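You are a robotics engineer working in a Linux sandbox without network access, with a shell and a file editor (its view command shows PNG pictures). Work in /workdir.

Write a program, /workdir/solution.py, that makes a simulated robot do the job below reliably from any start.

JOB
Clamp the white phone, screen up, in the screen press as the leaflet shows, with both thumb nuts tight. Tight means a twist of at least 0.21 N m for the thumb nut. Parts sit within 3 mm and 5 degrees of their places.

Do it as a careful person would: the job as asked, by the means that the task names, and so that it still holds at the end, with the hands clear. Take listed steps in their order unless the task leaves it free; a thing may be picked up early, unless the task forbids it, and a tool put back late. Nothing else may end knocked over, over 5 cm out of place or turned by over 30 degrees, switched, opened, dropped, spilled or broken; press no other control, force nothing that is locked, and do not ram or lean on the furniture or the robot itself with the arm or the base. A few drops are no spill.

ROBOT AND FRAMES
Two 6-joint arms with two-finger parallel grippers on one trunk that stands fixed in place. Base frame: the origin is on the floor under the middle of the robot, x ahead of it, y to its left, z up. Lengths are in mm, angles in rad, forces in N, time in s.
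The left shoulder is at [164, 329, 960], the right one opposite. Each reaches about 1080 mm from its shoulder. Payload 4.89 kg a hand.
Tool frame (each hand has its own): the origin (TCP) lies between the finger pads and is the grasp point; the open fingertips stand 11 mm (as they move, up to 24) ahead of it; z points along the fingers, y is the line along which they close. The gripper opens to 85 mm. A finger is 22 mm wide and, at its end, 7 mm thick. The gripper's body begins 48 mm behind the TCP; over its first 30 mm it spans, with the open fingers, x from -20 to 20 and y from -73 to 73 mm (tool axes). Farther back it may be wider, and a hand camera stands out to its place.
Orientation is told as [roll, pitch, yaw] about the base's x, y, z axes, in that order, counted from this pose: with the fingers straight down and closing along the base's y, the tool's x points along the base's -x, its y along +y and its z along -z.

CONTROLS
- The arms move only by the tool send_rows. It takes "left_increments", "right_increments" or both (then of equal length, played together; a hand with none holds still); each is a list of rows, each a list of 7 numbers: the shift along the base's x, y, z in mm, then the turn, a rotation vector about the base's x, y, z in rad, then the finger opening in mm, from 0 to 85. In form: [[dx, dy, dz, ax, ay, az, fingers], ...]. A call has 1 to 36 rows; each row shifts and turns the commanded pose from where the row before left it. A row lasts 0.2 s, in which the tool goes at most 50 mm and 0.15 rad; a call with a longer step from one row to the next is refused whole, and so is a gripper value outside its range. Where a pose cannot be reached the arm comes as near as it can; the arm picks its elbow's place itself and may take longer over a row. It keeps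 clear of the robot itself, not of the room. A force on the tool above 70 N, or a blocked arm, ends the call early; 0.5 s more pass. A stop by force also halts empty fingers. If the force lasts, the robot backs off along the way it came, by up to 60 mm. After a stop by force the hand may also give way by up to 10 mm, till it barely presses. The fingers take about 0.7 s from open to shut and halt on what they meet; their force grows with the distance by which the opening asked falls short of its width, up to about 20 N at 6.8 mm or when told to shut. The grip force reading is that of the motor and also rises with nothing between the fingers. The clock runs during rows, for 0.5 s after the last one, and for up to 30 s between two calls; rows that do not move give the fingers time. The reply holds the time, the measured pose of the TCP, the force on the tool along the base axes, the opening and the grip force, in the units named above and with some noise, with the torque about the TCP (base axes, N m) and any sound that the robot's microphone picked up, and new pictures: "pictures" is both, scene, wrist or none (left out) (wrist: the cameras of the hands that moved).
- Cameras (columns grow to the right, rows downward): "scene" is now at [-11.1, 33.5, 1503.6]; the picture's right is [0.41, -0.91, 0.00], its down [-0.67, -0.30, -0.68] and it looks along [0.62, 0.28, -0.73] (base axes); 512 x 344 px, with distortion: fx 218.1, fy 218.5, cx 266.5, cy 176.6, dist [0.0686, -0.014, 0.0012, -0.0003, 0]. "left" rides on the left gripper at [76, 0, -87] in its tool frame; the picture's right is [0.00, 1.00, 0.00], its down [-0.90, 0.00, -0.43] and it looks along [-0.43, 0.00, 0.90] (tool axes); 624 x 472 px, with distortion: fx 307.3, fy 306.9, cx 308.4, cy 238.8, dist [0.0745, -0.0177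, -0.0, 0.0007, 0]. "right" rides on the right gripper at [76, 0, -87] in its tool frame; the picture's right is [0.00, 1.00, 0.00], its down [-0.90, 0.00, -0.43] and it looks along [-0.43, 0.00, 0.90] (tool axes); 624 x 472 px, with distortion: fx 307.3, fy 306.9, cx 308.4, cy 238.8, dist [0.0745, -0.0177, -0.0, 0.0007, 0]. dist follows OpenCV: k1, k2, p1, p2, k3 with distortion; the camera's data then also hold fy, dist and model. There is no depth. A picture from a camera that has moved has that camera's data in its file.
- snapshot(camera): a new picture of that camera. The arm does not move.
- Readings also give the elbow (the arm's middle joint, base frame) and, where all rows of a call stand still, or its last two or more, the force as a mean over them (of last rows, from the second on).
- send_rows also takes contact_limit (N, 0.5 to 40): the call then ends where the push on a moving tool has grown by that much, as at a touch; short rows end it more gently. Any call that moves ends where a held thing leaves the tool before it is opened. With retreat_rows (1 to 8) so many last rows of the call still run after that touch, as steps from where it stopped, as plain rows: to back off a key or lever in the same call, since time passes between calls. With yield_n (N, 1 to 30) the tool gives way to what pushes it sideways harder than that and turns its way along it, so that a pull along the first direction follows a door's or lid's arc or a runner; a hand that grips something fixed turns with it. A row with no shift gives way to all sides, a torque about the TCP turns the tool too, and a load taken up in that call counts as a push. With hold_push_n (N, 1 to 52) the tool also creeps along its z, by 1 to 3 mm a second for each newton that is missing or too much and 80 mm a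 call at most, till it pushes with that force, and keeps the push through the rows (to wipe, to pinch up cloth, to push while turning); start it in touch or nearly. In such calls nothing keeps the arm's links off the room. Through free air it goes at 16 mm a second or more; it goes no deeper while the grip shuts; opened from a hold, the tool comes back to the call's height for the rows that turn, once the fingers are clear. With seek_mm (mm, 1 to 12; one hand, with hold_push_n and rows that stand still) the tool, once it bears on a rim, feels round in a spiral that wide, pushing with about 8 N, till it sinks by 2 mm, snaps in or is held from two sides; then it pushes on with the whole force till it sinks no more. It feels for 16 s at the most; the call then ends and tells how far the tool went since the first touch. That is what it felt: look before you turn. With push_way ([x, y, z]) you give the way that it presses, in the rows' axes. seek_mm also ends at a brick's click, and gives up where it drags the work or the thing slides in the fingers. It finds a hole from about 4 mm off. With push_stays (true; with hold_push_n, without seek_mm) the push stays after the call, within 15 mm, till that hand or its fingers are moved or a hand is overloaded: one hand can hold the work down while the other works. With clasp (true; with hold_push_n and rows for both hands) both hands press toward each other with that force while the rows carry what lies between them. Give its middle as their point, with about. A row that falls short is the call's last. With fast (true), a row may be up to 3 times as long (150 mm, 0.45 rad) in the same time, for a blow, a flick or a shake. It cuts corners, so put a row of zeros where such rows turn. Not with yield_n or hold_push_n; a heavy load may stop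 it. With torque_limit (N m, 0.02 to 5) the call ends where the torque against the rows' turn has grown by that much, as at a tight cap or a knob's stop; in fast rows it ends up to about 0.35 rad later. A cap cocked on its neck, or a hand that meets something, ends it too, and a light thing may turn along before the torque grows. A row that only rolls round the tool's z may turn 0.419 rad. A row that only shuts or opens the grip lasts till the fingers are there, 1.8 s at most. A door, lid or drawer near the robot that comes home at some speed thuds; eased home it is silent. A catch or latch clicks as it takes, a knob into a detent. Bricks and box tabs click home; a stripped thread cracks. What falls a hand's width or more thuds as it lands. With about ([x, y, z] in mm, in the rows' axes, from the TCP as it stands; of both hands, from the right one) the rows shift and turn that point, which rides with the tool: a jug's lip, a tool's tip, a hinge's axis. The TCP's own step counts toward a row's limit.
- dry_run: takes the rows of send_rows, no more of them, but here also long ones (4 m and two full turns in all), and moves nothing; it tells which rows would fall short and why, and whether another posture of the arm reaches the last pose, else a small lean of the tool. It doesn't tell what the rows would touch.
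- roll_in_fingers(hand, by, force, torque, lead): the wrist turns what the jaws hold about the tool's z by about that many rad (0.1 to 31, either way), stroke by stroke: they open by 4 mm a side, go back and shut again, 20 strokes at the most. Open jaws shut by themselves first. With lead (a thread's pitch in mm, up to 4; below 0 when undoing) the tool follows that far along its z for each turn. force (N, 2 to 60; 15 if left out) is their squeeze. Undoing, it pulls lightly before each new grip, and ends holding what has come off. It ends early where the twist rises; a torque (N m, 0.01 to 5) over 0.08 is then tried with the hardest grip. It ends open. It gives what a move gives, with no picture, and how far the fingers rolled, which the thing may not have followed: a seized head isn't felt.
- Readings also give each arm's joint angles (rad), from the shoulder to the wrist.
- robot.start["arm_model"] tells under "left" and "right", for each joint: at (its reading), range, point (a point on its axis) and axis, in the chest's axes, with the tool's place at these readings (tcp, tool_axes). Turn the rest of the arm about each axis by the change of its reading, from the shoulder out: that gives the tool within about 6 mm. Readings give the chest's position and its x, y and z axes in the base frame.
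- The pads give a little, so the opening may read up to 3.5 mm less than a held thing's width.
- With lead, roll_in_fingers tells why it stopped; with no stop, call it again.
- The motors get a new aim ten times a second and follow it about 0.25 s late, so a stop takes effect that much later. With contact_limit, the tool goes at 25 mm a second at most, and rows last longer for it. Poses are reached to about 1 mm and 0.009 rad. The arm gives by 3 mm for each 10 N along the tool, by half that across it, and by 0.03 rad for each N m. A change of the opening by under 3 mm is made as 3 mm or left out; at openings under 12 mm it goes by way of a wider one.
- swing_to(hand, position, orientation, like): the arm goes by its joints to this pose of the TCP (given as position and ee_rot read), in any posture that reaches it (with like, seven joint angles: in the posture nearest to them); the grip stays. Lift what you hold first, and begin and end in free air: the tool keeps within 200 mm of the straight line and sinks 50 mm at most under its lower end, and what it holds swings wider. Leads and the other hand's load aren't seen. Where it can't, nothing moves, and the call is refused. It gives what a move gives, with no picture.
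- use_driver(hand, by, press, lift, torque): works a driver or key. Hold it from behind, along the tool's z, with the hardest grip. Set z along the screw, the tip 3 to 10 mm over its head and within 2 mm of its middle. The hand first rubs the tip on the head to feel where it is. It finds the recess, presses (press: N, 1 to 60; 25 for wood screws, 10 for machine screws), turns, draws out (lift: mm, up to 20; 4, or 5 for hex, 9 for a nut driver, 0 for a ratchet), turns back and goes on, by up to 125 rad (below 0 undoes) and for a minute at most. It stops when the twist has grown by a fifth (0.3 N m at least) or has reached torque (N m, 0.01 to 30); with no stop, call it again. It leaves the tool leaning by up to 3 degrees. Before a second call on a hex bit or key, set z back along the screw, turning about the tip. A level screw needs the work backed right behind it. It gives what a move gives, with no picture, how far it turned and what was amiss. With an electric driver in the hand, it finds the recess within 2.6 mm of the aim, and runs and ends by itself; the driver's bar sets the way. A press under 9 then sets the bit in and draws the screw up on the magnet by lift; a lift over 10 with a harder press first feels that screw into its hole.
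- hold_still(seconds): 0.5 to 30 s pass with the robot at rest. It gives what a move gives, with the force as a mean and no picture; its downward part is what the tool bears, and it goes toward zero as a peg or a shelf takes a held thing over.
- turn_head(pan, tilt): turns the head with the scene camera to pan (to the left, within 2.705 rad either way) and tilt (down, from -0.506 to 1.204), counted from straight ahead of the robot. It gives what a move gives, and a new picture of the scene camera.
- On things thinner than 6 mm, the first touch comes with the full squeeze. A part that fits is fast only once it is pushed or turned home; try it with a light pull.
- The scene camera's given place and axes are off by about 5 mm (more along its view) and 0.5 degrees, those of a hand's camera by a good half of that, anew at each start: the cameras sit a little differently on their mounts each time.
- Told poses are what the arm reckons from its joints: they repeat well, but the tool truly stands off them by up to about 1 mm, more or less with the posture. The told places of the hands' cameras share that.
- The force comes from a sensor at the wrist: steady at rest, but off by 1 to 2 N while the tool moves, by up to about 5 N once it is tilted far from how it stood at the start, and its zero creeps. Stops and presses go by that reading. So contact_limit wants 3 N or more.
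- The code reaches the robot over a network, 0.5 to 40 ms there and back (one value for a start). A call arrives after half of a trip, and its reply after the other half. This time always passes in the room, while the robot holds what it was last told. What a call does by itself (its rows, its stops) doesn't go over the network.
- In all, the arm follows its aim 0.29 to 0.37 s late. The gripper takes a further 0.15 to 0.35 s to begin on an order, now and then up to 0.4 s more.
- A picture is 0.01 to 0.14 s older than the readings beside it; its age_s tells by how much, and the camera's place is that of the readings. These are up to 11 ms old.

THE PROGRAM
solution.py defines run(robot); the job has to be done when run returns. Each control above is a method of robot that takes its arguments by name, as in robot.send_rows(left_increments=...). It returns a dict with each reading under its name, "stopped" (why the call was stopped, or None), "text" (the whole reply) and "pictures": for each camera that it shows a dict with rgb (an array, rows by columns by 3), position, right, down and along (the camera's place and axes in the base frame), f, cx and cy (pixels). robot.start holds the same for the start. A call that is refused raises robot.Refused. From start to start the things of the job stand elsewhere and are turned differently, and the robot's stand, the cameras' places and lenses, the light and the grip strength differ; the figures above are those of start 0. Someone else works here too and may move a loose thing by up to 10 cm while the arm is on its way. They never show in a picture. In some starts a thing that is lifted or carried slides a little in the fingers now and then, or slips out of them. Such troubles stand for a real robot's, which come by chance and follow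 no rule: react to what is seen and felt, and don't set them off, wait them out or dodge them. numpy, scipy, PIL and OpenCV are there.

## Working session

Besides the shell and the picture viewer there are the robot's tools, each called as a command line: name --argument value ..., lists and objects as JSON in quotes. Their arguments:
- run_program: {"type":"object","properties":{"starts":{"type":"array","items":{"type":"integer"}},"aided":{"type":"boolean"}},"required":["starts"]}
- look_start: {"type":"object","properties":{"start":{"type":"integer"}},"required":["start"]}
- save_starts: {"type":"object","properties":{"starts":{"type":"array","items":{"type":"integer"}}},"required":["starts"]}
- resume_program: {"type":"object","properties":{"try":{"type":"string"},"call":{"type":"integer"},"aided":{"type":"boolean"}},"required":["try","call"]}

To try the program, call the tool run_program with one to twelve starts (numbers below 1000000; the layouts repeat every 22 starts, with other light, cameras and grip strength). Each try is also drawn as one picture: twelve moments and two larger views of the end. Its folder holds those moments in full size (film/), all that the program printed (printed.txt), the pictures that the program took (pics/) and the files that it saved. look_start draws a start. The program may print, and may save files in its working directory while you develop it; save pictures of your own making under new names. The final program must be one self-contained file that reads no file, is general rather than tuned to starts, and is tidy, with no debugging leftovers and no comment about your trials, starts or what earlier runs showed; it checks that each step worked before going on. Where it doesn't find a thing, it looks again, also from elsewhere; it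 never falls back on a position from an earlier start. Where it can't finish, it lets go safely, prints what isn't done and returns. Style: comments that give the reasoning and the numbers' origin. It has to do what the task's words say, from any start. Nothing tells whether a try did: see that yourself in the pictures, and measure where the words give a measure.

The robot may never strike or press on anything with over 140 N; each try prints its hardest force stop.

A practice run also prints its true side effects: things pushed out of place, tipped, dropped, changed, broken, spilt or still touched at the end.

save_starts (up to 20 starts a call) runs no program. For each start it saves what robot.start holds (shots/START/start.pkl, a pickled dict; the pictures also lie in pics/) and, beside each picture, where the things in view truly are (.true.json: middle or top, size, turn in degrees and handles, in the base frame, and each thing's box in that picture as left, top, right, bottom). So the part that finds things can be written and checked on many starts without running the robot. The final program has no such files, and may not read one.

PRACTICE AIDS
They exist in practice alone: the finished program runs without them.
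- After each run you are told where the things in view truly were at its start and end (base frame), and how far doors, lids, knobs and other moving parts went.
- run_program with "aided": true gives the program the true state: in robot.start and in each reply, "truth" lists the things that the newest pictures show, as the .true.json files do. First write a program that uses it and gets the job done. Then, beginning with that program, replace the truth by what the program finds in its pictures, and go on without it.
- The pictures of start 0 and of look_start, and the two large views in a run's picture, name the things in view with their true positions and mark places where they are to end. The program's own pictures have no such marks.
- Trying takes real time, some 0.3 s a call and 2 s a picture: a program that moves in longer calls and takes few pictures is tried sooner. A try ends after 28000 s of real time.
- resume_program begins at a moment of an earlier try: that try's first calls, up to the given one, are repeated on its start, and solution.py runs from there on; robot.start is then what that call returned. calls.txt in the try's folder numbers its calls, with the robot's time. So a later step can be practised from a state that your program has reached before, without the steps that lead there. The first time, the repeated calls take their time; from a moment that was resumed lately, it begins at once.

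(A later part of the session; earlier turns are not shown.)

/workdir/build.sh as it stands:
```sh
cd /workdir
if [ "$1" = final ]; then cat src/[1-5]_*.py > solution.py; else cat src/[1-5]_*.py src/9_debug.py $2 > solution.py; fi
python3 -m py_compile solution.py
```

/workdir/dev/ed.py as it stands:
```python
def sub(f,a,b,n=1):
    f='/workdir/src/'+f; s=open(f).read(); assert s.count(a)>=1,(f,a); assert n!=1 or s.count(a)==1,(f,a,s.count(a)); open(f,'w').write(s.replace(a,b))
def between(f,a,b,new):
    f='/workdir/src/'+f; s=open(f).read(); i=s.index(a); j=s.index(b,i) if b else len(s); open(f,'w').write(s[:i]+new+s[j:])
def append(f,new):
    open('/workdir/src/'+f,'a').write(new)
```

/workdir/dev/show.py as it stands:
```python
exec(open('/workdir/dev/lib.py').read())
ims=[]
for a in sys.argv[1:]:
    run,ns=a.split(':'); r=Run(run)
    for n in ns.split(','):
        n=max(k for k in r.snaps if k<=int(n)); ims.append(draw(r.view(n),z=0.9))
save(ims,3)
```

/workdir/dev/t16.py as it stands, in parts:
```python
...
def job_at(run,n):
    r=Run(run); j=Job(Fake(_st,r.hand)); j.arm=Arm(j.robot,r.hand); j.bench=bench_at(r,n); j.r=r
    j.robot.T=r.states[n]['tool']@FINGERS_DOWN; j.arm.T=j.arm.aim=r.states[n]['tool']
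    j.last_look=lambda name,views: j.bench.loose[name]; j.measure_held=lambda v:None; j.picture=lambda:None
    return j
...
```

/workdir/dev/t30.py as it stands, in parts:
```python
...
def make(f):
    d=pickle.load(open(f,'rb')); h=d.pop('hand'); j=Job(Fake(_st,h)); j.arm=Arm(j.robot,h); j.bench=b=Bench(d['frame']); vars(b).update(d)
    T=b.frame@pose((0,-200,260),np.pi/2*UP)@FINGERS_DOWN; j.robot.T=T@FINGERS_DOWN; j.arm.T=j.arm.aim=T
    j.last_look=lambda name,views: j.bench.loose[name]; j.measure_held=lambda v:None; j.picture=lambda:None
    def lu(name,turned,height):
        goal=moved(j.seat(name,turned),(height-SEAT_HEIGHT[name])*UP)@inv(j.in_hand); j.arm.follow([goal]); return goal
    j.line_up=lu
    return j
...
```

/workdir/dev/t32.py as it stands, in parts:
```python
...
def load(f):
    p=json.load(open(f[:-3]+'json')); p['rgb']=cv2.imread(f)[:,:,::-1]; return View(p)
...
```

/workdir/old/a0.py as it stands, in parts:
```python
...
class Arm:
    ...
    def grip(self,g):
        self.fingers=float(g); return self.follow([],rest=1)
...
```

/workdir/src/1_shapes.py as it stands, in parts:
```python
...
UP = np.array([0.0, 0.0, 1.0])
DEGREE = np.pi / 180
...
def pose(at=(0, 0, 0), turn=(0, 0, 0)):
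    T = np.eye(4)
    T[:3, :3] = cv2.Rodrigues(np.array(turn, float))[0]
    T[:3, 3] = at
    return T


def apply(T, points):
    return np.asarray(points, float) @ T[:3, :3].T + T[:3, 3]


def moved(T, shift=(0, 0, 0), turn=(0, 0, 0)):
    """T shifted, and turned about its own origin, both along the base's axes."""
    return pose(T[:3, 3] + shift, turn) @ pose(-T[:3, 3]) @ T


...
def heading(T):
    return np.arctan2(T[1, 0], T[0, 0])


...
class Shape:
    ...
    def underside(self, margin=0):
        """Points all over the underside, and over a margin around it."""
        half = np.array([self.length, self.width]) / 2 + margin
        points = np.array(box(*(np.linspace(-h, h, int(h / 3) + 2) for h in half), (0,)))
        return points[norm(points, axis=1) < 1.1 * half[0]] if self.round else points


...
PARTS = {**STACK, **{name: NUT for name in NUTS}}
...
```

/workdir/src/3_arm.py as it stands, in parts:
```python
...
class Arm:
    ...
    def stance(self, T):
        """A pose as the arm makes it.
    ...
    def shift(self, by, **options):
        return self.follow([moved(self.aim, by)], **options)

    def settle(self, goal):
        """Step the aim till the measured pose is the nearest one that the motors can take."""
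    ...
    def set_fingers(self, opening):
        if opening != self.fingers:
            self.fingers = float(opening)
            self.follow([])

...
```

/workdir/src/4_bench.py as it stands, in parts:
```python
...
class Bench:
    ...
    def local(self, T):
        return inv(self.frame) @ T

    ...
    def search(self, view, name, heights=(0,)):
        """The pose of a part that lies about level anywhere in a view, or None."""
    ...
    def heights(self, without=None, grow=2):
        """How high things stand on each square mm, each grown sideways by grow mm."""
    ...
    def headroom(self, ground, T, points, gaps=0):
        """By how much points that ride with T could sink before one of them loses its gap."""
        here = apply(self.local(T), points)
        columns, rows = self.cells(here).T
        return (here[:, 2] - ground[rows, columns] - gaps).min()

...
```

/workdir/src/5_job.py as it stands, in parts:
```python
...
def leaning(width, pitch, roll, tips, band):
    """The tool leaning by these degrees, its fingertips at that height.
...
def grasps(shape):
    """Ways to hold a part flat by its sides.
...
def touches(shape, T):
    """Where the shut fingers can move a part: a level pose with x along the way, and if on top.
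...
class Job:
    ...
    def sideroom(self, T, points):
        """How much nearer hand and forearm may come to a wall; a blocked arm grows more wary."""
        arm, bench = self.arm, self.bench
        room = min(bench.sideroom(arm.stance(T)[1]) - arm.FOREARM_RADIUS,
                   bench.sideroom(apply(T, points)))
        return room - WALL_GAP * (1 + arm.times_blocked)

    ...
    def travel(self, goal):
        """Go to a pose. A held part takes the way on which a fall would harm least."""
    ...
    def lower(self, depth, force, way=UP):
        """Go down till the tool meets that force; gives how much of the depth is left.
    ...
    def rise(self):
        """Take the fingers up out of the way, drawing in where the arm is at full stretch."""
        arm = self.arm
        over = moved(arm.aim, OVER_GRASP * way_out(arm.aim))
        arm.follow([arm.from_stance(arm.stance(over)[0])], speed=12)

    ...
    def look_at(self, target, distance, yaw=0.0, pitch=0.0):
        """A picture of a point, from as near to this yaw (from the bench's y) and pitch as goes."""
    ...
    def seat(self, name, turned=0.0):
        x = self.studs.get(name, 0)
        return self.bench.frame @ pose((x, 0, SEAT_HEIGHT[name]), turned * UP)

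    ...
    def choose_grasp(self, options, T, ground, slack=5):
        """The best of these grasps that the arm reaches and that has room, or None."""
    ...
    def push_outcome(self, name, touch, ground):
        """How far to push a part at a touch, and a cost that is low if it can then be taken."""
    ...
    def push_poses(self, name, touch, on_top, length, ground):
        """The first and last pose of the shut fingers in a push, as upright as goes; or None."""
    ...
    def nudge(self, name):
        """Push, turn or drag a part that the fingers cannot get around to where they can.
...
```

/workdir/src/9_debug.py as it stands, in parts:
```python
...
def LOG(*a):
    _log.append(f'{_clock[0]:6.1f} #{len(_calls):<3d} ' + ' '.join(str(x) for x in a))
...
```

```bash
cd /workdir; head -60 runs/038_start108/log.txt | cut -c1-260; python3 dev/show.py 038_start108:19,29,43 2>&1 | tail -3
```

```text
   5.4 #1   find_press right press [ 877.01 -217.71  740.  ] [  0.    0.  -89.7] leaflet [ 52. 166.   0.] [0. 0. 3.] edges -2000 368.0 -276.0
  39.2 #13  measure_press press [ 867.67 -214.7   740.38] [ -0.   0. -90.] leaflet [ 56. 164.   0.] [0. 0. 3.] edges -2000 368.0 -276.0 cam [-0.88  0.07  2.96] [-0.2 -0.  -0.3]
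  55.9 #17  survey () edges -2000 368.0 -270.0 green pad [961. -17. 740.]; phone [824. -29. 740.]; red pad [ 894. -388.  740.]; first thu [ 939. -238.  740.]; second th [ 727. -129.  740.]; pressure  [ 741. -269.  740.]; bridge ba [ 651. -263.  740.]
  60.5 #19  locate green pad [960.6  -17.56 739.8 ] [ -0.6  -0.1 -89.3] local [-197.19   92.83   -0.63] [-0.6 -0.1  0.7]
  68.6 #21  !! pick the green pad is not where it was
  71.5 #23  recover () done 
  93.1 #29  triangulate green pad guess [-251.8   126.65   -0.21] -> [-252.25  126.81   -0.62] [-0.7  0.   0.5]
  93.1 #29  locate green pad [994.61  37.49 739.82] [ -0.7   0.  -89.5] local [-252.25  126.81   -0.62] [-0.7  0.   0.5]
  93.1 #29  push_poses touch [-252.25  126.9     7.76] [ 0.  -0.   0.5] top=True 30 mm [-252.19  119.44   33.44] [ -0.  -40.   90.5]
  93.1 #29  push_poses touch [-192.35  127.45    7.77] [ 0.  -0.   0.5] top=True 30 mm [-192.32  123.1    34.32] [ -0.  -30.   90.5]
  93.1 #29  push_poses touch [-251.98   97.11    3.9 ] [-0.  -0.  90.5] top=False 40 mm [-248.19   76.53   28.62] [ 12.9 -39.3  82.3]
  93.1 #29  push_poses touch [-203.23   97.56    3.92] [-0.  -0.  90.5] top=False 40 mm [-203.03   75.65   28.04] [ -0.  -30.   90.5]
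  93.1 #29  push_poses touch [-186.35  127.46    3.55] [  -0.     0.  -179.5] top=False 40 mm [-171.29  119.55   27.19] [ -0.  -40.   90.5]
  93.1 #29  push_poses touch [-252.25  126.9     7.76] [  -0.     0.  -179.5] top=True 40 mm [-243.92  119.55   34.29] [ -25.4   37.2 -105.5]
  93.1 #29  push_poses touch [-252.03  103.2     7.75] [  0.    0.  -89.5] top=True 20 mm [-252.     98.85   34.3 ] [ -0.  -30.   90.5]
  93.1 #29  push_poses touch [-252.25  126.9     7.76] [  0.    0.  -89.5] top=True 20 mm [-252.19  119.44   33.44] [ -0.  -40.   90.5]
 119.9 #35      send_rows {'contact_limit': 7} [] [943.7, -12.5, 768.8]  F [0.4, -0.6, -0.4] T [0.08, 0.03, 0.08] 0.0
 122.6 #36      send_rows {'contact_limit': 12} [] [987.1, -11.7, 771.3]  F [-5.1, -1.3, 5.8] T [0.1, -0.03, 0.11] 0.0
 125.2 #38  nudge ('green pad',) done 
 125.2 #38  mount ('green pad',) done False
 144.6 #45  triangulate green pad guess [-255.94  147.02   -0.39] -> [-256.06  147.51   -0.76] [-0.4 -0.  10.1]
 144.6 #45  locate green pad [1015.31   41.29  739.69] [ -0.4   0.  -80. ] local [-256.06  147.51   -0.76] [-0.4 -0.  10.1]
 144.6 #45  push_poses touch [-256.07  147.56    7.46] [-0.  -0.  10.1] top=True 30 mm [-250.85  141.34   33.97] [ 12.9 -39.3  91.8]
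 144.6 #45  push_poses touch [-250.88  118.27    3.65] [ -0.    0.  100.1] top=False 40 mm [-240.11   99.23   28.03] [-25.4  37.2 -95.9]
 144.6 #45  push_poses touch [-202.88  126.77    3.66] [ -0.    0.  100.1] top=False 40 mm [-199.29  106.47   27.19] [ -0.  -40.  100.1]
 144.6 #45  push_poses touch [-191.18  159.04    3.46] [   0.     0.  -169.9] top=False 40 mm [-175.01  153.73   27.19] [ -0.  -40.  100.1]
 144.6 #45  push_poses touch [-256.07  147.56    7.46] [  0.   -0.  -79.9] top=True 30 mm [-250.85  141.34   33.97] [ 12.9 -39.3  91.8]
 144.6 #45  push_poses touch [-251.94  124.23    7.46] [  0.   -0.  -79.9] top=True 30 mm [-250.65  116.89   33.14] [ -0.  -40.  100.1]
 170.5 #49      send_rows {'contact_limit': 7} [] [974.4, -15.4, 768.6]  F [0.1, -0.4, -0.8] T [0.06, -0.03, 0.07] 0.0
 173.2 #50      send_rows {'contact_limit': 12} [] [1017.9, -7.2, 769.6]  F [-2.2, -1.0, 1.8] T [0.1, -0.07, 0.11] 0.0
 175.8 #52  nudge ('green pad',) done 
 175.8 #52  mount ('green pad',) done False
 194.2 #59  triangulate green pad guess [-265.55  170.09   -0.3 ] -> [-265.38  170.06   -0.42] [-0.5  0.1 23.3]
 194.2 #59  locate green pad [1037.87   50.6   740.02] [ -0.5   0.2 -66.7] local [-265.38  170.06   -0.42] [-0.5  0.1 23.3]
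 194.2 #59  !! nudge there is no room to take or to push the green pad
 214.6 #61  recover () done 
 218.4 #63  locate green pad [1038.07   50.69  740.07] [ -0.4   0.  -66.8] local [-265.48  170.26   -0.37] [-0.4  0.  23.2]
 218.4 #63  !! nudge there is no room to take or to push the green pad
 231.0 #65  recover () done 
 233.5 #67  locate green pad [1038.01   50.63  740.04] [ -0.4   0.1 -66.8] local [-265.42  170.2    -0.41] [-0.4  0.  23.2]
 233.5 #67  !! nudge there is no room to take or to push the green pad
 246.0 #69  recover () done 
 248.4 #71  locate green pad [1037.85   50.82  739.97] [ -0.5   0.1 -66.8] local [-265.6   170.04   -0.48] [-0.5  0.1 23.2]
 248.4 #71  !! nudge there is no room to take or to push the green pad
 260.4 #73  recover () done 
 262.8 #75  locate green pad [1037.76   50.89  740.12] [ -0.5   0.1 -66.8] local [-265.68  169.95   -0.33] [-0.5  0.1 23.2]
 262.8 #75  !! nudge there is no room to take or to push the green pad
 274.4 #77  recover () done 
 276.8 #79  locate green pad [1037.78   50.86  740.08] [ -0.4   0.1 -66.8] local [-265.65  169.97   -0.36] [-0.5  0.1 23.2]
 276.8 #79  !! nudge there is no room to take or to push the green pad
 289.2 #81  recover () done 
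 291.6 #83  locate green pad [1037.78   50.81  740.05] [ -0.4   0.1 -66.8] local [-265.6   169.97   -0.4 ] [-0.4  0.1 23.2]
 291.6 #83  !! nudge there is no room to take or to push the green pad
 303.4 #85  recover () done 
 305.8 #87  locate green pad [1037.83   50.89  740.11] [ -0.4   0.1 -66.8] local [-265.67  170.02   -0.34] [-0.4  0.1 23.2]
 305.8 #87  !! nudge there is no room to take or to push the green pad
 317.8 #89  recover () done 
 320.2 #91  locate green pad [1037.93   50.74  740.13] [ -0.5   0.1 -66.8] local [-265.53  170.12   -0.31] [-0.5  0.1 23.3]
 320.2 #91  !! nudge there is no room to take or to push the green pad
 332.3 #93  recover () done 
```

View /workdir/view/a.png

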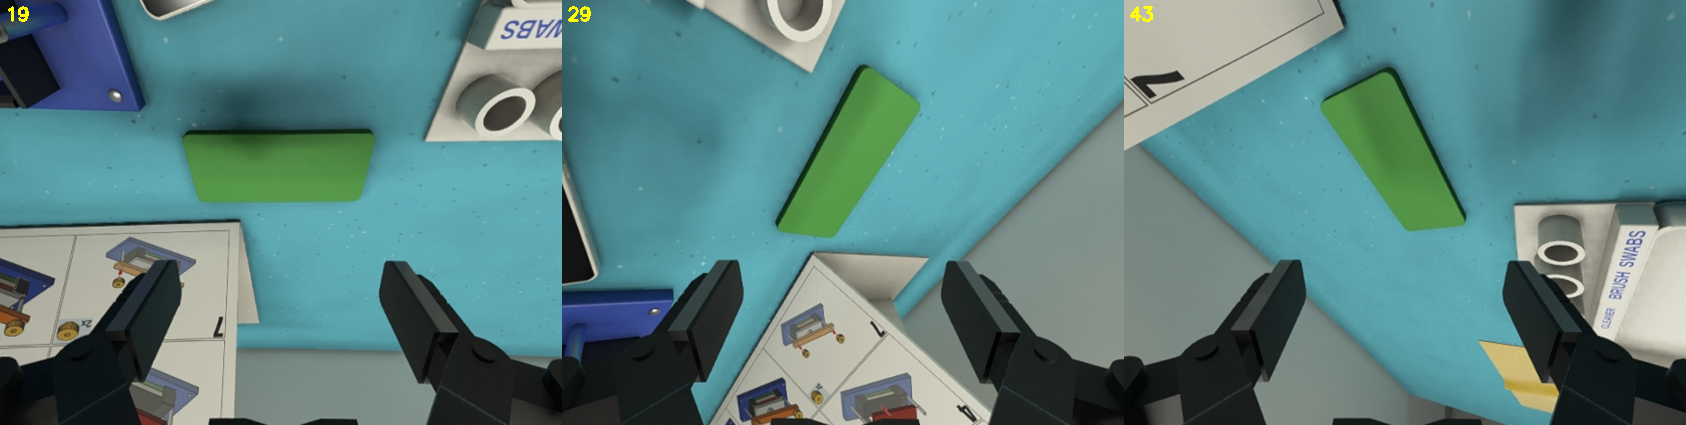

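```bash
cd /workdir; ls runs/038_start108 runs/038_start108/film; cp runs/038_start108/pics/000_scene.png view/b.png
```

```text
runs/038_start108:
calls.pkl
calls.txt
film
film.png
log.txt
pics
printed.txt
solution.py
states.pkl

runs/038_start108/film:
00_0s.png
01_18s.png
02_56s.png
03_85s.png
04_116s.png
05_145s.png
06_194s.png
07_245s.png
08_288s.png
09_345s.png
10_448s.png
11_514s.png
```

```bash
cd /workdir; cat dev/mk_tq.py; echo ----; cat dev/e1.py; echo ----; ls dev; grep -h "top=True" -A6 runs/*/log.txt | grep -c contact_limit; grep -l "nudge" runs/*/log.txt
```

```text
import pickle,numpy as np,sys
s=pickle.load(open(f'/workdir/runs/{sys.argv[1]}/states.pkl','rb')); st=s[max(s)]
code=f'''

def _run(robot):
    j=Job(robot); b=j.bench=Bench(np.array({st['frame'].tolist()})); b.leaflet=np.array({st['leaflet'].tolist()}); b.left,b.right,b.front={tuple(float(x) for x in st['edges'])}
    j.camera_error=np.array({st['cam'].tolist()})
    if 'arm_model' not in robot.start: robot.start['arm_model']={pickle.load(open('/workdir/shots/6/start.pkl','rb'))['arm_model']!r}
    a=j.arm=Arm(robot,'right'); b.seated={{n:j.seat(n) for n in PARTS}}
    def tr(new=False):
        o=robot.snapshot(camera='right') if new else _calls[-1][2]
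        return [t['yaw'] for t in sorted(o.get('truth',[]),key=lambda t:-t.get('centre',(0,0))[1]) if 'nut' in t['name']]
'''+open(sys.argv[2]).read()
open('/workdir/dev/x_tq.py','w').write(code.replace('array(','np.array(').replace('np.np.','np.'))
----
    del b.seated[NUTS[1]]; b.loose[NUTS[1]]=b.frame@pose((-15.6,-118.7,0))
    def side(tag):
        vs=[j.look_at(apply(b.frame,(x,0,60)),d,0,p) for x,d,p in ((-90,170,1.0),(0,240,0.8))]
        f=Fit(vs,BAR,j.seat('bridge bar'),b.things('bridge bar'),ANYHOW/5); g=Fit(vs,NUT,j.seat(NUTS[0]),b.things(NUTS[0]),ON_STUD)
        p=Fit(vs,PLATE,j.seat('pressure plate'),b.things('pressure plate'),ANYHOW/5)
        LOG('Q',tag,'bar',_s(b.local(f.T)),'nut',_s(b.local(g.T)),'plate',_s(b.local(p.T)))
        LOG('Q',[(t['name'],t['centre'],t['yaw'],t['tilt'],t['foot_top_z']) for t in _calls[-1][2]['truth'] if t['name'][:5] in ('thumb','bridg','press')])
    def turn(n,steps):
        j.take_nut(n,SEAT_HEIGHT[n]); tr(1); a.set_fingers(0); out=[]
        for s in steps:
            a.follow([moved(a.aim,turn=-s*DEGREE*UP)]); out.append(f'{round(100*a.torque[2])}@{tr()[0]:.0f}')
        a.set_fingers(42); j.rise(); LOG('Q',steps[0],' '.join(out))
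    side('before')
    turn(NUTS[0],[3]*16)
    turn(NUTS[0],[-3]*24)
    turn(NUTS[0],[3]*45)
    side('after')
----
b75.pkl
ba.py
base.py
benches
cal.pkl
cal10.pkl
cam.py
col.py
dims.pkl
dims.py
dims2.py
e1.py
ed.py
lib.py
margins.py
misc.py
mk_tq.py
mont.py
probe75.py
reach.py
rolls.py
show.py
show2.py
slips.py
t1.py
t10.py
t11.py
t12.py
t13.py
t14.py
t14b.py
t15.py
t16.py
t17.py
t18.py
t19.py
t2.py
t20.py
t21.py
t22.py
t23.py
t24.py
t25.py
t26.py
t27.py
t28.py
t29.py
t3.py
t30.py
t31.py
t32.py
t33.py
t34.py
t4.py
t5.py
t6.py
t7.py
t8.py
t9.py
tri.py
wall.py
x1.py
x_drop.py
x_dry.py
x_lever.py
x_tq.py
xh.py
52
runs/018_start1/log.txt
runs/018_start10/log.txt
runs/018_start11/log.txt
runs/018_start14/log.txt
runs/018_start17/log.txt
runs/018_start19/log.txt
runs/018_start20/log.txt
runs/018_start21/log.txt
runs/018_start4/log.txt
runs/020_start39/log.txt
runs/020_start43/log.txt
runs/030_start100/log.txt
runs/030_start101/log.txt
runs/030_start103/log.txt
runs/030_start104/log.txt
runs/030_start105/log.txt
runs/030_start106/log.txt
runs/030_start109/log.txt
runs/030_start110/log.txt
runs/031_start105/log.txt
runs/031_start109/log.txt
runs/031_start43/log.txt
runs/038_start108/log.txt
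```

```bash
cd /workdir; cat > dev/t35.py <<'E'
import sys; sys.argv=['x']
exec(open('/workdir/dev/t16.py').read())
j=job_at('038_start108',29); b=j.bench; name='green pad'
b.loose[name]=b.frame@P((-252.25,126.8,0),(0,0,0.5))
print({k:S(b.local(T)) for k,T in b.loose.items()})
a=j.arm; print(a.base,a.links,a.knuckle,a.tool,a.wrist_aside,a.forearm_aside)
ground=b.heights(name)
for touch,top in touches(PARTS[name],b.loose[name]):
    c,l=j.push_outcome(name,touch,ground)
    e=l and j.push_poses(name,touch,top,l,ground)
    print(S(b.local(touch)),top,round(c),l,bool(e))
for pitch in range(0,80,10):
    # farthest fingertip
    for d in range(1100,700,-2):
        T=pose(a.base*(1,1,0)+(d,0,742))@leaning(0,-pitch,0,0,(-1,9))
        if a.stance(T)[2]>5: print(pitch,d,'forearm end z',round(a.stance(T)[1][2]-740)); break
E
python3 dev/t35.py
```

```text
{'phone': '[-185.87  -44.05    0.05] [ 0.02  0.01 16.94]', 'red pad': '[173.35  26.14  -0.68] [ 0.15  0.13 70.76]', 'first thumb nut': '[23.15 71.82  0.1 ] [0.01 0.   0.  ]', 'second thumb nut': '[ -85.75 -140.79    0.04] [-0.  0. -0.]', 'pressure plate': '[  53.94 -126.38   -0.22] [-0.07  0.   16.64]', 'bridge bar': '[  48.69 -216.68    0.04] [ -0.     0.01 173.06]', 'green pad': '[-252.25  126.8     0.  ] [0.  0.  0.5]'}
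[  59.9 -420.   959.9] 816.9145997953756 99.91473 242.01767 134.01972 7.033290000000018
[-318.15  126.22    4.2 ] [ 0.   -0.02  0.5 ] False 321 30 False
[-252.25  126.8     8.02] [ 0.   -0.02  0.5 ] True 321 30 True
[-192.35  127.32    8.04] [ 0.   -0.02  0.5 ] True 321 30 True
[-251.99   97.1     4.2 ] [-0.02 -0.   90.5 ] False 351 40 True
[-203.24   97.53    4.21] [-0.02 -0.   90.5 ] False 339 40 True
[-300.74   96.68    4.19] [-0.02 -0.   90.5 ] False 329 40 False
[-252.25  126.8     8.02] [-0.02 -0.   90.5 ] True 351 40 False
[-252.46  150.5     8.02] [-0.02 -0.   90.5 ] True 351 40 False
[-186.35  127.38    4.2 ] [  -0.      0.02 -179.5 ] False 348 40 True
[-312.15  126.28    8.  ] [  -0.      0.02 -179.5 ] True 348 40 False
[-252.25  126.8     8.02] [  -0.      0.02 -179.5 ] True 348 40 True
[-252.51  156.5     4.2 ] [  0.02   0.   -89.5 ] False 345 20 False
[-301.26  156.07    4.19] [  0.02   0.   -89.5 ] False 349 20 False
[-203.76  156.92    4.21] [  0.02   0.   -89.5 ] False 40 40 False
[-252.04  103.1     8.02] [  0.02   0.   -89.5 ] True 345 20 True
[-252.25  126.8     8.02] [  0.02   0.   -89.5 ] True 345 20 True
0 920 forearm end z 268
10 964 forearm end z 249
20 1002 forearm end z 222
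30 1034 forearm end z 189
40 1058 forearm end z 149
50 1074 forearm end z 105
60 1076 forearm end z 58
70 1068 forearm end z 10
```

```bash
cd /workdir; cat > dev/t36.py <<'E'
"""moves by the co-worker: first survey vs later locate"""
import glob,re,numpy as np
for f in sorted(glob.glob('runs/0[1-9]*/log.txt')):
    L=open(f).read().split('\n')
    s=[l for l in L if ' survey ()' in l]
    if not s: continue
    first={m[0].strip():np.array(m[1].split(),float) for m in re.findall(r'([a-z][a-z ]+?) +\[([-0-9. ]+)\]',s[0].split(' ',12)[-1] if 0 else re.sub(r'.*edges \S+ \S+ \S+ ','',s[0]))}
    touched=set(); last={}
    for l in L:
        m=re.search(r' locate ([a-z ]+) \[([-0-9. ]+)\] \[([-0-9. ]+)\]',l)
        if m:
            n=m[1][:9].strip(); p=np.array(m[2].split(),float)
            if n in first and n not in touched and np.linalg.norm((p-first[n])[:2])>15 and 'th' not in n or (n in first and n not in touched and 'th' in n and min(np.linalg.norm((p-first[k])[:2]) for k in first if 'th' in k)>15):
                d=(p-first[n])[:2]; print(f.split('/')[1],l.split()[0],n,first[n][:2],d.round(),round(np.linalg.norm(d)),'reach',round(np.linalg.norm(first[n][:2]-(60,-420))),round(np.linalg.norm(p[:2]-(60,-420)))); touched.add(n)
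        m=re.search(r" (pick|nudge|mount) \(?'?([a-z ]+)",l)
        if m: touched.add(m[2][:9].strip().replace(' exa','').replace(' e','') if m[1]=='pick' else m[2][:9].strip())
        if 'has left' in l or 'slid far' in l or 'did not get' in l: touched.add(n)
E
python3 dev/t36.py; grep -l "not where it was" runs/03[2-4]*/printed.txt | wc -l;  grep -h "not where it was" runs/0[2-3]*/printed.txt | sort | uniq -c
```

```text
016_start1 107.0 phone [714. -60.] [32. 41.] 52 reach 747 795
016_start14 190.9 pressure [ 707. -444.] [61. 74.] 96 reach 647 710
017_start12 151.3 red pad [ 889. -399.] [-34. -70.] 78 reach 829 797
017_start2 115.9 phone [763. -53.] [97. 12.] 98 reach 793 885
017_start5 71.3 green pad [ 908. -130.] [-8. 30.] 31 reach 896 899
018_start0 82.4 green pad [686. 663.] [-31.  39.] 50 reach 1251 1270
018_start16 184.1 phone [763. -90.] [-63.  13.] 65 reach 777 726
018_start20 614.9 bridge ba [ 651. -263.] [ 19. -57.] 60 reach 611 618
018_start21 658.8 first thu [ 802. -235.] [-45. -83.] 94 reach 765 704
020_start25 84.3 green pad [924. -49.] [43. 74.] 86 reach 940 1011
020_start29 557.1 second th [ 783. -170.] [-28.  80.] 85 reach 765 769
020_start39 213.1 phone [799. -12.] [91. 14.] 92 reach 844 931
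029_start147 329.1 phone [556. 473.] [-36.  64.] 74 reach 1022 1062
029_start147 488.4 pressure [647. 382.] [ 21. -26.] 34 reach 994 986
029_start33 192.6 phone [780. -65.] [-63.  28.] 69 reach 803 760
029_start33 304.2 pressure [920.  63.] [-287.  -42.] 290 reach 986 723
029_start35 83.0 green pad [834. -26.] [-53.   8.] 54 reach 869 825
029_start38 158.4 phone [762. -89.] [89. 36.] 96 reach 776 872
029_start40 134.5 phone [762. -69.] [-20. -34.] 39 reach 785 752
030_start103 81.9 green pad [582. 610.] [67. 22.] 70 reach 1155 1206
030_start103 271.6 pressure [647. 382.] [ 22. -26.] 34 reach 994 987
030_start104 163.5 red pad [ 893. -470.] [-68. -51.] 85 reach 834 771
030_start107 133.8 phone [ 761. -134.] [36. 33.] 49 reach 757 803
031_start101 129.6 phone [ 735. -169.] [21. 56.] 60 reach 720 760
031_start102 187.3 pressure [873. 109.] [-165. -555.] 578 reach 970 649
031_start105 366.5 bridge ba [ 685. -111.] [  1. -93.] 93 reach 697 662
031_start109 173.0 phone [753. -36.] [-55.  52.] 76 reach 792 773
031_start111 127.0 phone [714. -61.] [-15.  66.] 68 reach 746 767
031_start23 82.3 green pad [848.   2.] [ 71. -14.] 73 reach 894 951
031_start24 88.2 green pad [902. -67.] [78. 17.] 80 reach 913 992
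036_start53 130.0 phone [ 696. -117.] [ 49. -27.] 56 reach 704 739
038_start108 93.1 green pad [961. -17.] [34. 54.] 64 reach 987 1041
038_start60 211.8 pressure [ 729. -390.] [ 1. 63.] 63 reach 670 676
038_start62 204.7 red pad [ 864. -455.] [ 89. -23.] 92 reach 805 895
12
      2 fitting the bridge bar: the bridge bar is not where it was; trying again
     15 fitting the first thumb nut: the first thumb nut is not where it was; trying again
     11 fitting the green pad: the green pad is not where it was; trying again
     14 fitting the phone: the phone is not where it was; trying again
      4 fitting the pressure plate: the pressure plate is not where it was; trying again
      2 fitting the red pad: the red pad is not where it was; trying again
      1 fitting the second thumb nut: the second thumb nut is not where it was; trying again
```

```bash
cd /workdir; cat > dev/e2.py <<'E'
    b.seated={}; name='green pad'
    b.loose={'phone':b.frame@pose((-185.87,-44.05,0),17*DEGREE*UP),name:b.frame@pose((-252.25,126.8,0),0.5*DEGREE*UP)}
    def where(tag):
        o=robot.snapshot(camera='right')
        t=[t for t in o['truth'] if 'green' in t['name'] or 'pad' in t['name']]
        LOG('Q',tag,[(x['name'],x['centre'],x['yaw']) for x in t])
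        return t[0]
    def drag(x,y,ang,length,pitch,extra):
        touch=b.frame@pose((x,y,8),ang*DEGREE*UP)
        T=pose(touch[:3,3],(heading(b.frame)+np.pi/2+0.3)*UP)@leaning(0,pitch,0,0,(-1,5))
        a.set_fingers(0); j.travel(moved(T,32*UP)); a.settle(moved(T,32*UP))
        j.lower(a.T[2,3]-T[2,3]+6,force=7); a.shift(-extra*UP)
        for k in range(length//5):
            a.shift(5*touch[:3,0],speed=5); LOG('Q',_calls[-1][2]['right_position'],_calls[-1][2]['right_force'])
        j.rise(); a.set_fingers(85); return where('after')
    where('before')
    t=drag(-252,127,-90,20,-40,2)
    c=apply(inv(b.frame),(*t['centre'][:2],740))
    b.loose[name]=b.frame@pose((c[0],c[1],0))
    t=drag(c[0]+50,c[1],-90,40,-30,2)
E
python3 dev/mk_tq.py 038_start108 dev/e2.py; sh build.sh dev dev/x_tq.py
cat > dev/t37.py <<'E'
"""offline: which random moves leave a part with no grasp"""
import sys; sys.argv=['x','8','no']
exec(open('/workdir/dev/t30.py').read())
cv2.setNumThreads(1); fs={}
for f in sorted(glob.glob('/workdir/dev/benches/*.pkl')): fs[int(f[:-4].split('start')[1])%22]=f
rng=np.random.default_rng(1); cases=[]; total=0
for k in sorted(fs):
    j=make(fs[k]); b=j.bench; out=[]
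    for name,sh in PARTS.items():
        if name not in b.loose: b.seated[name]=j.seat(name); continue
        T0=b.loose[name]; ground=b.heights(name); n=bad=0
        for i in range(200):
            r,a=rng.uniform(30,100),rng.uniform(0,2*np.pi); T=moved(T0,(r*np.cos(a),r*np.sin(a),0))
            foot=apply(b.local(T),sh.underside(margin=8))
            if b.headroom(ground,T,sh.underside(margin=8))<-2 or foot[:,1].min()<b.front+10 or b.sideroom(apply(b.frame,foot))<10: continue
            n+=1
            if j.choose_grasp(grasps(sh),T,ground) is None: bad+=1; cases.append((fs[k],name,T))
            if n==20: break
        out.append(f'{name[:5]} {bad}/{n}'); total+=n
        b.seated[name]=j.seat(name); del b.loose[name]
    print(k,*out,flush=True)
pickle.dump(cases,open('/workdir/dev/cases.pkl','wb')); print(len(cases),total)
E
(nohup python3 dev/t37.py > dev/t37.out 2>&1 &)
```

```text
(no output)
```

resume_program --try "038_start108" --call 29 --aided true

```text
start 108: the program ran to its end; ended at 136 s after 27 calls; force stops 0; side effects: none; picture: runs/039_start108/film.png
truly, at the start (base frame, mm): green pad middle [961.0, -18.0, 744.0], turned -89.0 degrees; white phone middle [824.0, -29.0, 745.0], turned -73.0 degrees; red pad middle [893.0, -388.0, 744.0], turned 161.0 degrees; pressure plate middle [741.0, -269.0, 748.0], turned -73.0 degrees; bridge bar middle [651.0, -264.0, 745.0], turned -97.0 degrees; thumb nut middle [940.0, -239.0, 747.0], turned 40.0 degrees; thumb nut middle [727.0, -129.0, 747.0], turned -38.0 degrees; cleaning tray middle [800.0, 185.0, 754.0], turned -90.0 degrees
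truly, at the end (base frame, mm): green pad middle [960.0, 35.0, 744.0], turned -100.0 degrees; white phone middle [824.0, -29.0, 745.0], turned -73.0 degrees; red pad middle [893.0, -388.0, 744.0], turned 161.0 degrees; pressure plate middle [741.0, -269.0, 748.0], turned -73.0 degrees; bridge bar middle [651.0, -264.0, 745.0], turned -97.0 degrees; thumb nut middle [940.0, -239.0, 747.0], turned 40.0 degrees; thumb nut middle [727.0, -129.0, 747.0], turned -38.0 degrees; cleaning tray middle [800.0, 185.0, 754.0], turned -90.0 degrees; leaflet middle [1122.0, -257.0, 873.0], turned -87.0 degrees; microfibre cloth middle [823.0, 495.0, 742.0], its own corners [[644.0, 627.0, 741.0], [687.0, 318.0, 741.0], [1002.0, 366.0, 741.0], [957.0, 667.0, 741.0]], 99% lying open; swab tube middle [718.0, 730.0, 779.0], turned -90.0 degrees; lab stool middle [894.0, 17.0, 280.0], turned 20.0 degrees
```

```bash
cd /workdir; cat runs/039_start108/log.txt | cut -c1-220; cat dev/t37.out
```

```text
   0.0 #1   Q before [('green pad', [995.0, 37.0, 744.0], -89.0), ('red pad', [893.0, -388.0, 744.0], 161.0)]
 104.2 #4       send_rows {'contact_limit': 7} ['stopped in row 14 (right.. as asked'] [987.5, 35.3, 773.4]  F [0.5, -0.6, 0.8] T [0.09, 0.02, 0.09] 0.0
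 106.6 #6   Q [983.4, 35.3, 773.2] [3.5, -1.5, 2.5]
 107.9 #7   Q [978.8, 35.4, 773.2] [3.5, -0.9, 1.3]
 109.2 #8   Q [973.5, 35.0, 773.4] [3.4, -1.1, 2.6]
 110.5 #9   Q [968.5, 35.5, 773.2] [3.3, -1.4, 2.1]
 113.8 #12  Q after [('green pad', [977.0, 37.0, 744.0], -89.0), ('red pad', [893.0, -388.0, 744.0], 161.0)]
 121.8 #15      send_rows {'contact_limit': 7} ['stopped in row 14 (right.. as asked'] [973.2, -14.5, 774.2]  F [0.9, -0.5, 0.8] T [0.07, 0.04, 0.08] 0.0
 124.2 #17  Q [968.7, -14.7, 774.2] [3.0, -0.6, 2.0]
 125.5 #18  Q [964.5, -14.6, 774.2] [3.6, -0.2, 2.3]
 126.8 #19  Q [959.1, -14.8, 774.1] [3.1, -0.5, 1.7]
 128.1 #20  Q [954.1, -14.8, 774.2] [3.6, -1.0, 2.6]
 129.4 #21  Q [949.4, -14.8, 774.3] [3.6, -0.5, 2.2]
 130.7 #22  Q [943.9, -14.9, 774.1] [4.0, -1.1, 2.9]
 132.0 #23  Q [939.1, -14.8, 773.9] [3.9, -0.9, 2.5]
 133.3 #24  Q [933.9, -14.8, 774.0] [3.8, -0.1, 2.5]
 136.4 #27  Q after [('green pad', [960.0, 35.0, 744.0], -100.0), ('red pad', [893.0, -388.0, 744.0], 161.0)]
 136.4 #27  real 150 cpu 1
0 green 0/20 phone 0/20 red p 0/20 press 0/20 bridg 0/20 first 0/20 secon 0/20
1 green 0/20 phone 0/20 red p 12/20 press 0/20 bridg 0/20 first 0/20 secon 0/20
2 green 0/20 red p 0/20 press 1/20 bridg 0/20 first 0/20 secon 0/20
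3 green 0/20 phone 0/20 red p 0/20 press 0/20 bridg 0/20 first 0/20 secon 0/20
4 green 0/20 phone 0/20 red p 0/20 press 0/20 bridg 0/20 first 0/20 secon 0/20
5 green 0/11 phone 0/20 red p 0/20 press 0/20 bridg 0/20 first 0/20 secon 0/20
6 green 0/20 red p 0/20 press 0/20 bridg 0/20 first 1/20 secon 0/20
7 green 0/20 phone 0/20 red p 0/20 press 0/20 bridg 0/20 first 0/20 secon 0/20
8 green 3/20 phone 0/20 red p 0/20 press 0/20 bridg 0/20 first 0/20 secon 0/20
9 green 0/19 phone 0/20 red p 2/20 press 0/20 bridg 0/20 first 0/20 secon 0/20
10 green 0/20 phone 0/20 red p 0/20 press 0/20 bridg 0/20 first 0/20 secon 0/20
11 green 3/20 phone 0/20 red p 0/20 press 1/20 bridg 0/20 first 0/20 secon 0/20
12 green 0/20 phone 0/20 red p 0/20 press 0/20 bridg 0/20 first 0/20 secon 0/20
13 green 0/20 phone 0/20 red p 13/20 press 0/20 bridg 0/20 first 1/20 secon 0/20
14 green 0/20 phone 0/11 red p 1/20 press 0/20 bridg 0/20 first 0/20 secon 0/20
15 green 2/20 phone 0/20 red p 0/20 press 0/20 bridg 0/20 first 0/20 secon 0/20
16 green 0/20 phone 0/20 red p 0/20 press 0/20 bridg 0/20 first 0/20 secon 0/20
17 green 8/8 phone 0/20 red p 3/20 press 0/20 bridg 0/20 first 0/20 secon 0/20
18 green 3/20 phone 0/20 red p 0/20 press 0/20 bridg 0/20 first 0/20 secon 0/20
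19 green 1/20 phone 0/20 red p 0/20 press 2/20 bridg 0/20 first 0/20 secon 0/20
20 green 14/20 phone 0/20 red p 0/20 press 0/20 bridg 0/20 first 0/20 secon 0/20
21 green 20/20 phone 0/20 red p 0/20 press 0/20 bridg 0/20 first 0/20 secon 0/20
91 3009
```

```bash
cd /workdir; cat > dev/t38.py <<'E'
"""offline: nudge sequences on the cases of t37, with the measured (half) rotation"""
import sys; A2=sys.argv[1:]; sys.argv=['x','8','no']
exec(open('/workdir/dev/t30.py').read())
def true_pushed(shape,T,touch,length):
    change, way = np.eye(4), touch[:3, 0]
    for gone in range(round(length)):
        finger = touch[:3, 3] + gone * way
        lever = (finger - apply(change @ T, shape.middle)) * (1, 1, 0)
        turn = 0.55*np.cross(lever, way) / (lever @ lever + (shape.length / 3) ** 2)
        change = pose(finger + way, turn) @ pose(-finger) @ change
    return change
_p=pushed; last=[None]
def pushed(*a): last[0]=a; return _p(*a)
cases=pickle.load(open('/workdir/dev/cases.pkl','rb'))
def case(i):
    f,name,T=cases[i]; j=make(f); b=j.bench; sh=PARTS[name]; t=time.time()
    for n in PARTS:
        if n==name: break
        b.seated[n]=j.seat(n); b.loose.pop(n,None)
    b.loose[name]=T
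    def w(): L=b.local(b.loose[name]); return f'({L[0,3]:.0f},{L[1,3]:.0f},{np.degrees(heading(L)):.0f})'
    s=f'{i} L{int(f[:-4].split("start")[1])%22} {name[:5]} r{norm((T[:3,3]-j.arm.base)[:2]):.0f} {w()}'
    for k in range(7):
        try:
            T=b.loose[name]; j.look_at(T[:3,3],220)
            g=j.choose_grasp(grasps(sh),T,b.heights(name))
            if g: return s+f' OK{k} {time.time()-t:.0f}s'
            j.nudge(name); _,T0,touch,l=last[0]; top=b.local(touch)[2,3]>sh.grip[1]-1.2
            b.loose[name]=true_pushed(sh,T0,touch,l*(0.85 if top else 1))@T0
            s+=f' {"drag" if top else "push"}{l:.0f}@{np.degrees(heading(b.local(touch))):.0f}{w()}'
        except (Setback,Failure) as e: s+=f' [{e}]'; break
    return s+f' FAIL {time.time()-t:.0f}s'
cv2.setNumThreads(1)
with Pool(2) as p:
    for o in p.imap(case,[int(a) for a in A2] or range(len(cases))): print(o,flush=True)
E
export OMP_NUM_THREADS=1 OPENBLAS_NUM_THREADS=1; timeout 570 python3 dev/t38.py > dev/t38_old.out 2>&1; cat dev/t38_old.out | cut -c1-230
```

```text
0 L1 red p r723 (281,-90,82) push30@172(260,-83,72) OK1 6s
1 L1 red p r718 (265,-93,82) push20@172(250,-88,75) OK1 6s
2 L1 red p r708 (277,-105,82) push20@172(263,-100,75) OK1 5s
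3 L1 red p r728 (263,-84,82) push20@172(249,-79,75) OK1 5s
4 L1 red p r851 (270,39,82) push20@172(255,44,75) OK1 7s
5 L1 red p r829 (262,18,82) push20@172(248,23,75) OK1 6s
6 L1 red p r687 (270,-125,82) push20@172(256,-120,75) OK1 5s
7 L1 red p r835 (276,23,82) push30@172(255,30,72) OK1 7s
8 L1 red p r716 (301,-100,82) push40@172(273,-90,69) OK1 6s
9 L1 red p r687 (307,-129,82) push40@172(279,-120,69) OK1 6s
10 L1 red p r811 (282,-2,82) push30@172(261,5,72) OK1 8s
11 L1 red p r797 (293,-17,82) push30@172(272,-9,72) OK1 8s
12 L2 press r671 (292,-151,109) push20@-161(279,-158,116) OK1 5s
13 L6 first r1080 (-288,153,0) [there is no room to take or to push the first thumb nut] FAIL 22s
14 L8 green r1007 (-204,62,53) push20@-37(-190,55,59) OK1 4s
15 L8 green r1004 (-210,55,53) push20@-37(-197,49,59) OK1 4s
16 L8 green r997 (-221,43,53) push30@-37(-197,25,53) OK1 3s
17 L9 red p r879 (274,54,118) push30@-152(247,40,118) OK1 4s
18 L9 red p r902 (252,81,118) push20@-152(234,72,118) OK1 4s
19 L11 green r1121 (-293,168,103) drag26@-77(-288,147,103) OK1 10s
20 L11 green r1106 (-190,192,103) drag56@-77(-180,146,103) OK1 9s
21 L11 green r1118 (-282,169,103) drag56@-77(-272,123,103) OK1 10s
22 L11 press r1068 (-330,92,87) push40@177(-358,98,75) [there is no room to take or to push the pressure plate] FAIL 15s
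23 L13 red p r967 (245,158,112) push50@-158(210,150,96) push20@-174(190,148,96) OK2 13s
24 L13 red p r884 (251,74,112) push30@-158(223,63,112) OK1 7s
25 L13 red p r906 (283,94,112) push70@-158(218,68,112) OK1 6s
26 L13 red p r939 (213,130,112) push20@-158(194,123,112) OK1 8s
27 L13 red p r913 (227,104,112) push20@-158(209,96,112) OK1 8s
28 L13 red p r979 (194,170,112) push20@-158(175,163,112) OK1 8s
29 L13 red p r930 (221,121,112) push20@-158(202,114,112) OK1 7s
30 L13 red p r908 (272,96,112) push60@-158(216,74,112) OK1 6s
31 L13 red p r860 (262,49,112) push30@-158(234,38,112) OK1 7s
32 L13 red p r949 (236,140,112) push40@-158(198,125,112) OK1 8s
33 L13 red p r946 (281,134,112) push70@-158(232,123,89) push20@179(212,123,89) OK2 13s
34 L13 red p r903 (269,92,112) push50@-158(223,74,112) OK1 7s
35 L13 red p r957 (230,148,112) push40@-158(193,133,112) OK1 9s
36 L13 first r1003 (126,191,0) drag17@0(140,191,0) push60@60(172,241,-11) drag17@-71(177,228,-11) OK3 34s
37 L14 red p r907 (264,97,156) push20@-114(256,78,156) OK1 5s
38 L15 green r513 (-256,-41,87) push70@87(-252,28,87) OK1 7s
39 L15 green r537 (-256,-16,87) push60@87(-253,44,87) OK1 7s
40 L17 green r941 (-211,36,25) push20@-65(-203,18,25) OK1 2s
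41 L17 green r983 (-182,95,25) push40@-65(-165,71,37) OK1 3s
42 L17 green r968 (-168,85,25) push40@-65(-152,61,37) OK1 3s
43 L17 green r938 (-199,39,25) push20@-65(-191,20,25) OK1 2s
44 L17 green r969 (-176,83,25) push40@-65(-159,59,37) OK1 3s
45 L17 green r969 (-159,90,25) push40@-65(-142,66,37) OK1 3s
46 L17 green r959 (-170,75,25) push30@-65(-157,57,34) OK1 3s
47 L17 green r965 (-161,85,25) push30@-65(-148,67,34) OK1 3s
48 L17 red p r948 (208,141,7) push20@-83(210,121,7) OK1 4s
49 L17 red p r944 (161,135,7) push20@-83(163,115,7) OK1 3s
50 L17 red p r943 (201,135,7) push20@-83(203,116,7) OK1 3s
51 L18 green r985 (-212,85,46) push20@-44(-199,77,53) OK1 3s
52 L18 green r994 (-203,100,46) push20@-44(-190,92,53) OK1 3s
53 L18 green r996 (-209,99,46) push30@-44(-190,87,56) OK1 3s
54 L19 green r1022 (-267,144,172) push40@172(-306,149,172) push40@82(-308,179,-175) push40@95(-315,207,-163) [there is no room to take or to push the green pad] FAIL 26s
55 L19 press r678 (291,-157,87) push20@177(276,-153,81) OK1 7s
56 L19 press r687 (284,-146,87) push20@177(269,-142,81) OK1 6s
57 L20 green r1079 (-257,166,1) push40@91(-263,194,13) [there is no room to take or to push the green pad] FAIL 17s
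58 L20 green r1056 (-255,141,1) push40@91(-261,170,13) drag46@-77(-252,132,13) push40@103(-261,171,13) drag46@-77(-252,133,13) push40@103(-264,160,26) drag145@-64(-210,49,26) push30@-64(-197,31,35) FAIL 50s
59 L20 green r1056 (-250,144,1) push40@91(-256,173,13) drag145@-77(-227,53,13) push20@-77(-227,38,7) OK3 21s
60 L20 green r1040 (-236,133,1) push40@91(-231,162,-12) push40@78(-230,191,1) [there is no room to take or to push the green pad] FAIL 19s
61 L20 green r1056 (-271,133,1) push40@91(-276,162,13) drag36@-77(-269,133,13) push40@103(-281,159,26) [there is no room to take or to push the green pad] FAIL 28s
62 L20 green r1086 (-238,183,1) drag75@-89(-237,119,1) push40@-89(-242,90,-12) OK2 16s
63 L20 green r1052 (-258,136,1) push40@91(-264,164,13) drag36@-77(-257,135,13) push40@103(-268,162,26) drag145@-64(-215,51,26) push30@-64(-202,33,35) OK5 33s
64 L20 green r1051 (-263,132,1) push40@91(-268,161,13) drag36@-77(-262,132,13) push40@103(-273,158,26) drag26@-64(-264,139,26) push40@116(-281,162,38) [there is no room to take or to push the green pad] FAIL 43s
65 L20 green r1044 (-277,116,1) push40@91(-283,145,13) push40@103(-294,172,26) [there is no room to take or to push the green pad] FAIL 24s
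66 L20 green r1067 (-285,138,1) push40@91(-291,167,13) [there is no room to take or to push the green pad] FAIL 17s
67 L20 green r1060 (-283,132,1) push40@91(-288,161,13) drag36@-77(-282,132,13) push40@-167(-320,123,13) push40@103(-332,149,26) [there is no room to take or to push the green pad] FAIL 37s
68 L20 green r1045 (-268,123,1) push40@91(-274,152,13) push40@103(-285,179,26) [there is no room to take or to push the green pad] FAIL 22s
69 L20 green r1061 (-239,155,1) push40@91(-244,183,13) [there is no room to take or to push the green pad] FAIL 17s
70 L20 green r1045 (-265,124,1) push40@91(-271,152,13) push40@103(-283,179,26) [there is no room to take or to push the green pad] FAIL 22s
71 L21 green r1001 (-200,108,29) push50@-61(-177,80,45) OK1 4s
72 L21 green r961 (-132,92,29) push40@119(-150,115,42) push20@-48(-138,106,48) OK2 7s
73 L21 green r1006 (-205,110,29) push50@-61(-183,82,45) OK1 4s
74 L21 green r996 (-130,130,29) push40@-61(-111,108,42) OK1 3s
75 L21 green r1016 (-219,116,29) push60@-61(-192,82,49) OK1 4s
76 L21 green r957 (-153,79,29) push20@-61(-143,68,35) OK1 3s
77 L21 green r977 (-173,93,29) push30@-61(-158,76,39) OK1 4s
78 L21 green r996 (-176,112,29) push40@-61(-157,90,42) OK1 4s
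79 L21 green r987 (-124,122,29) push40@-61(-105,100,42) OK1 3s
80 L21 green r984 (-191,94,29) push40@-61(-172,71,42) OK1 4s
81 L21 green r993 (-200,99,29) push40@-61(-181,77,42) OK1 4s
82 L21 green r986 (-152,111,29) push40@-61(-134,88,42) OK1 4s
83 L21 green r958 (-110,96,29) push30@119(-125,113,39) push20@-51(-113,104,45) OK2 7s
84 L21 green r1011 (-171,130,29) push50@-61(-148,102,45) OK1 4s
85 L21 green r1017 (-229,112,29) push60@-61(-202,79,49) OK1 5s
86 L21 green r1011 (-167,132,29) push50@-61(-144,104,45) OK1 4s
87 L21 green r967 (-133,98,29) push30@-61(-119,81,39) OK1 4s
88 L21 green r967 (-132,98,29) push30@-61(-118,81,39) OK1 4s
89 L21 green r981 (-155,104,29) push30@-61(-141,87,39) OK1 4s
90 L21 green r974 (-157,96,29) push30@-61(-143,79,39) OK1 4s
```

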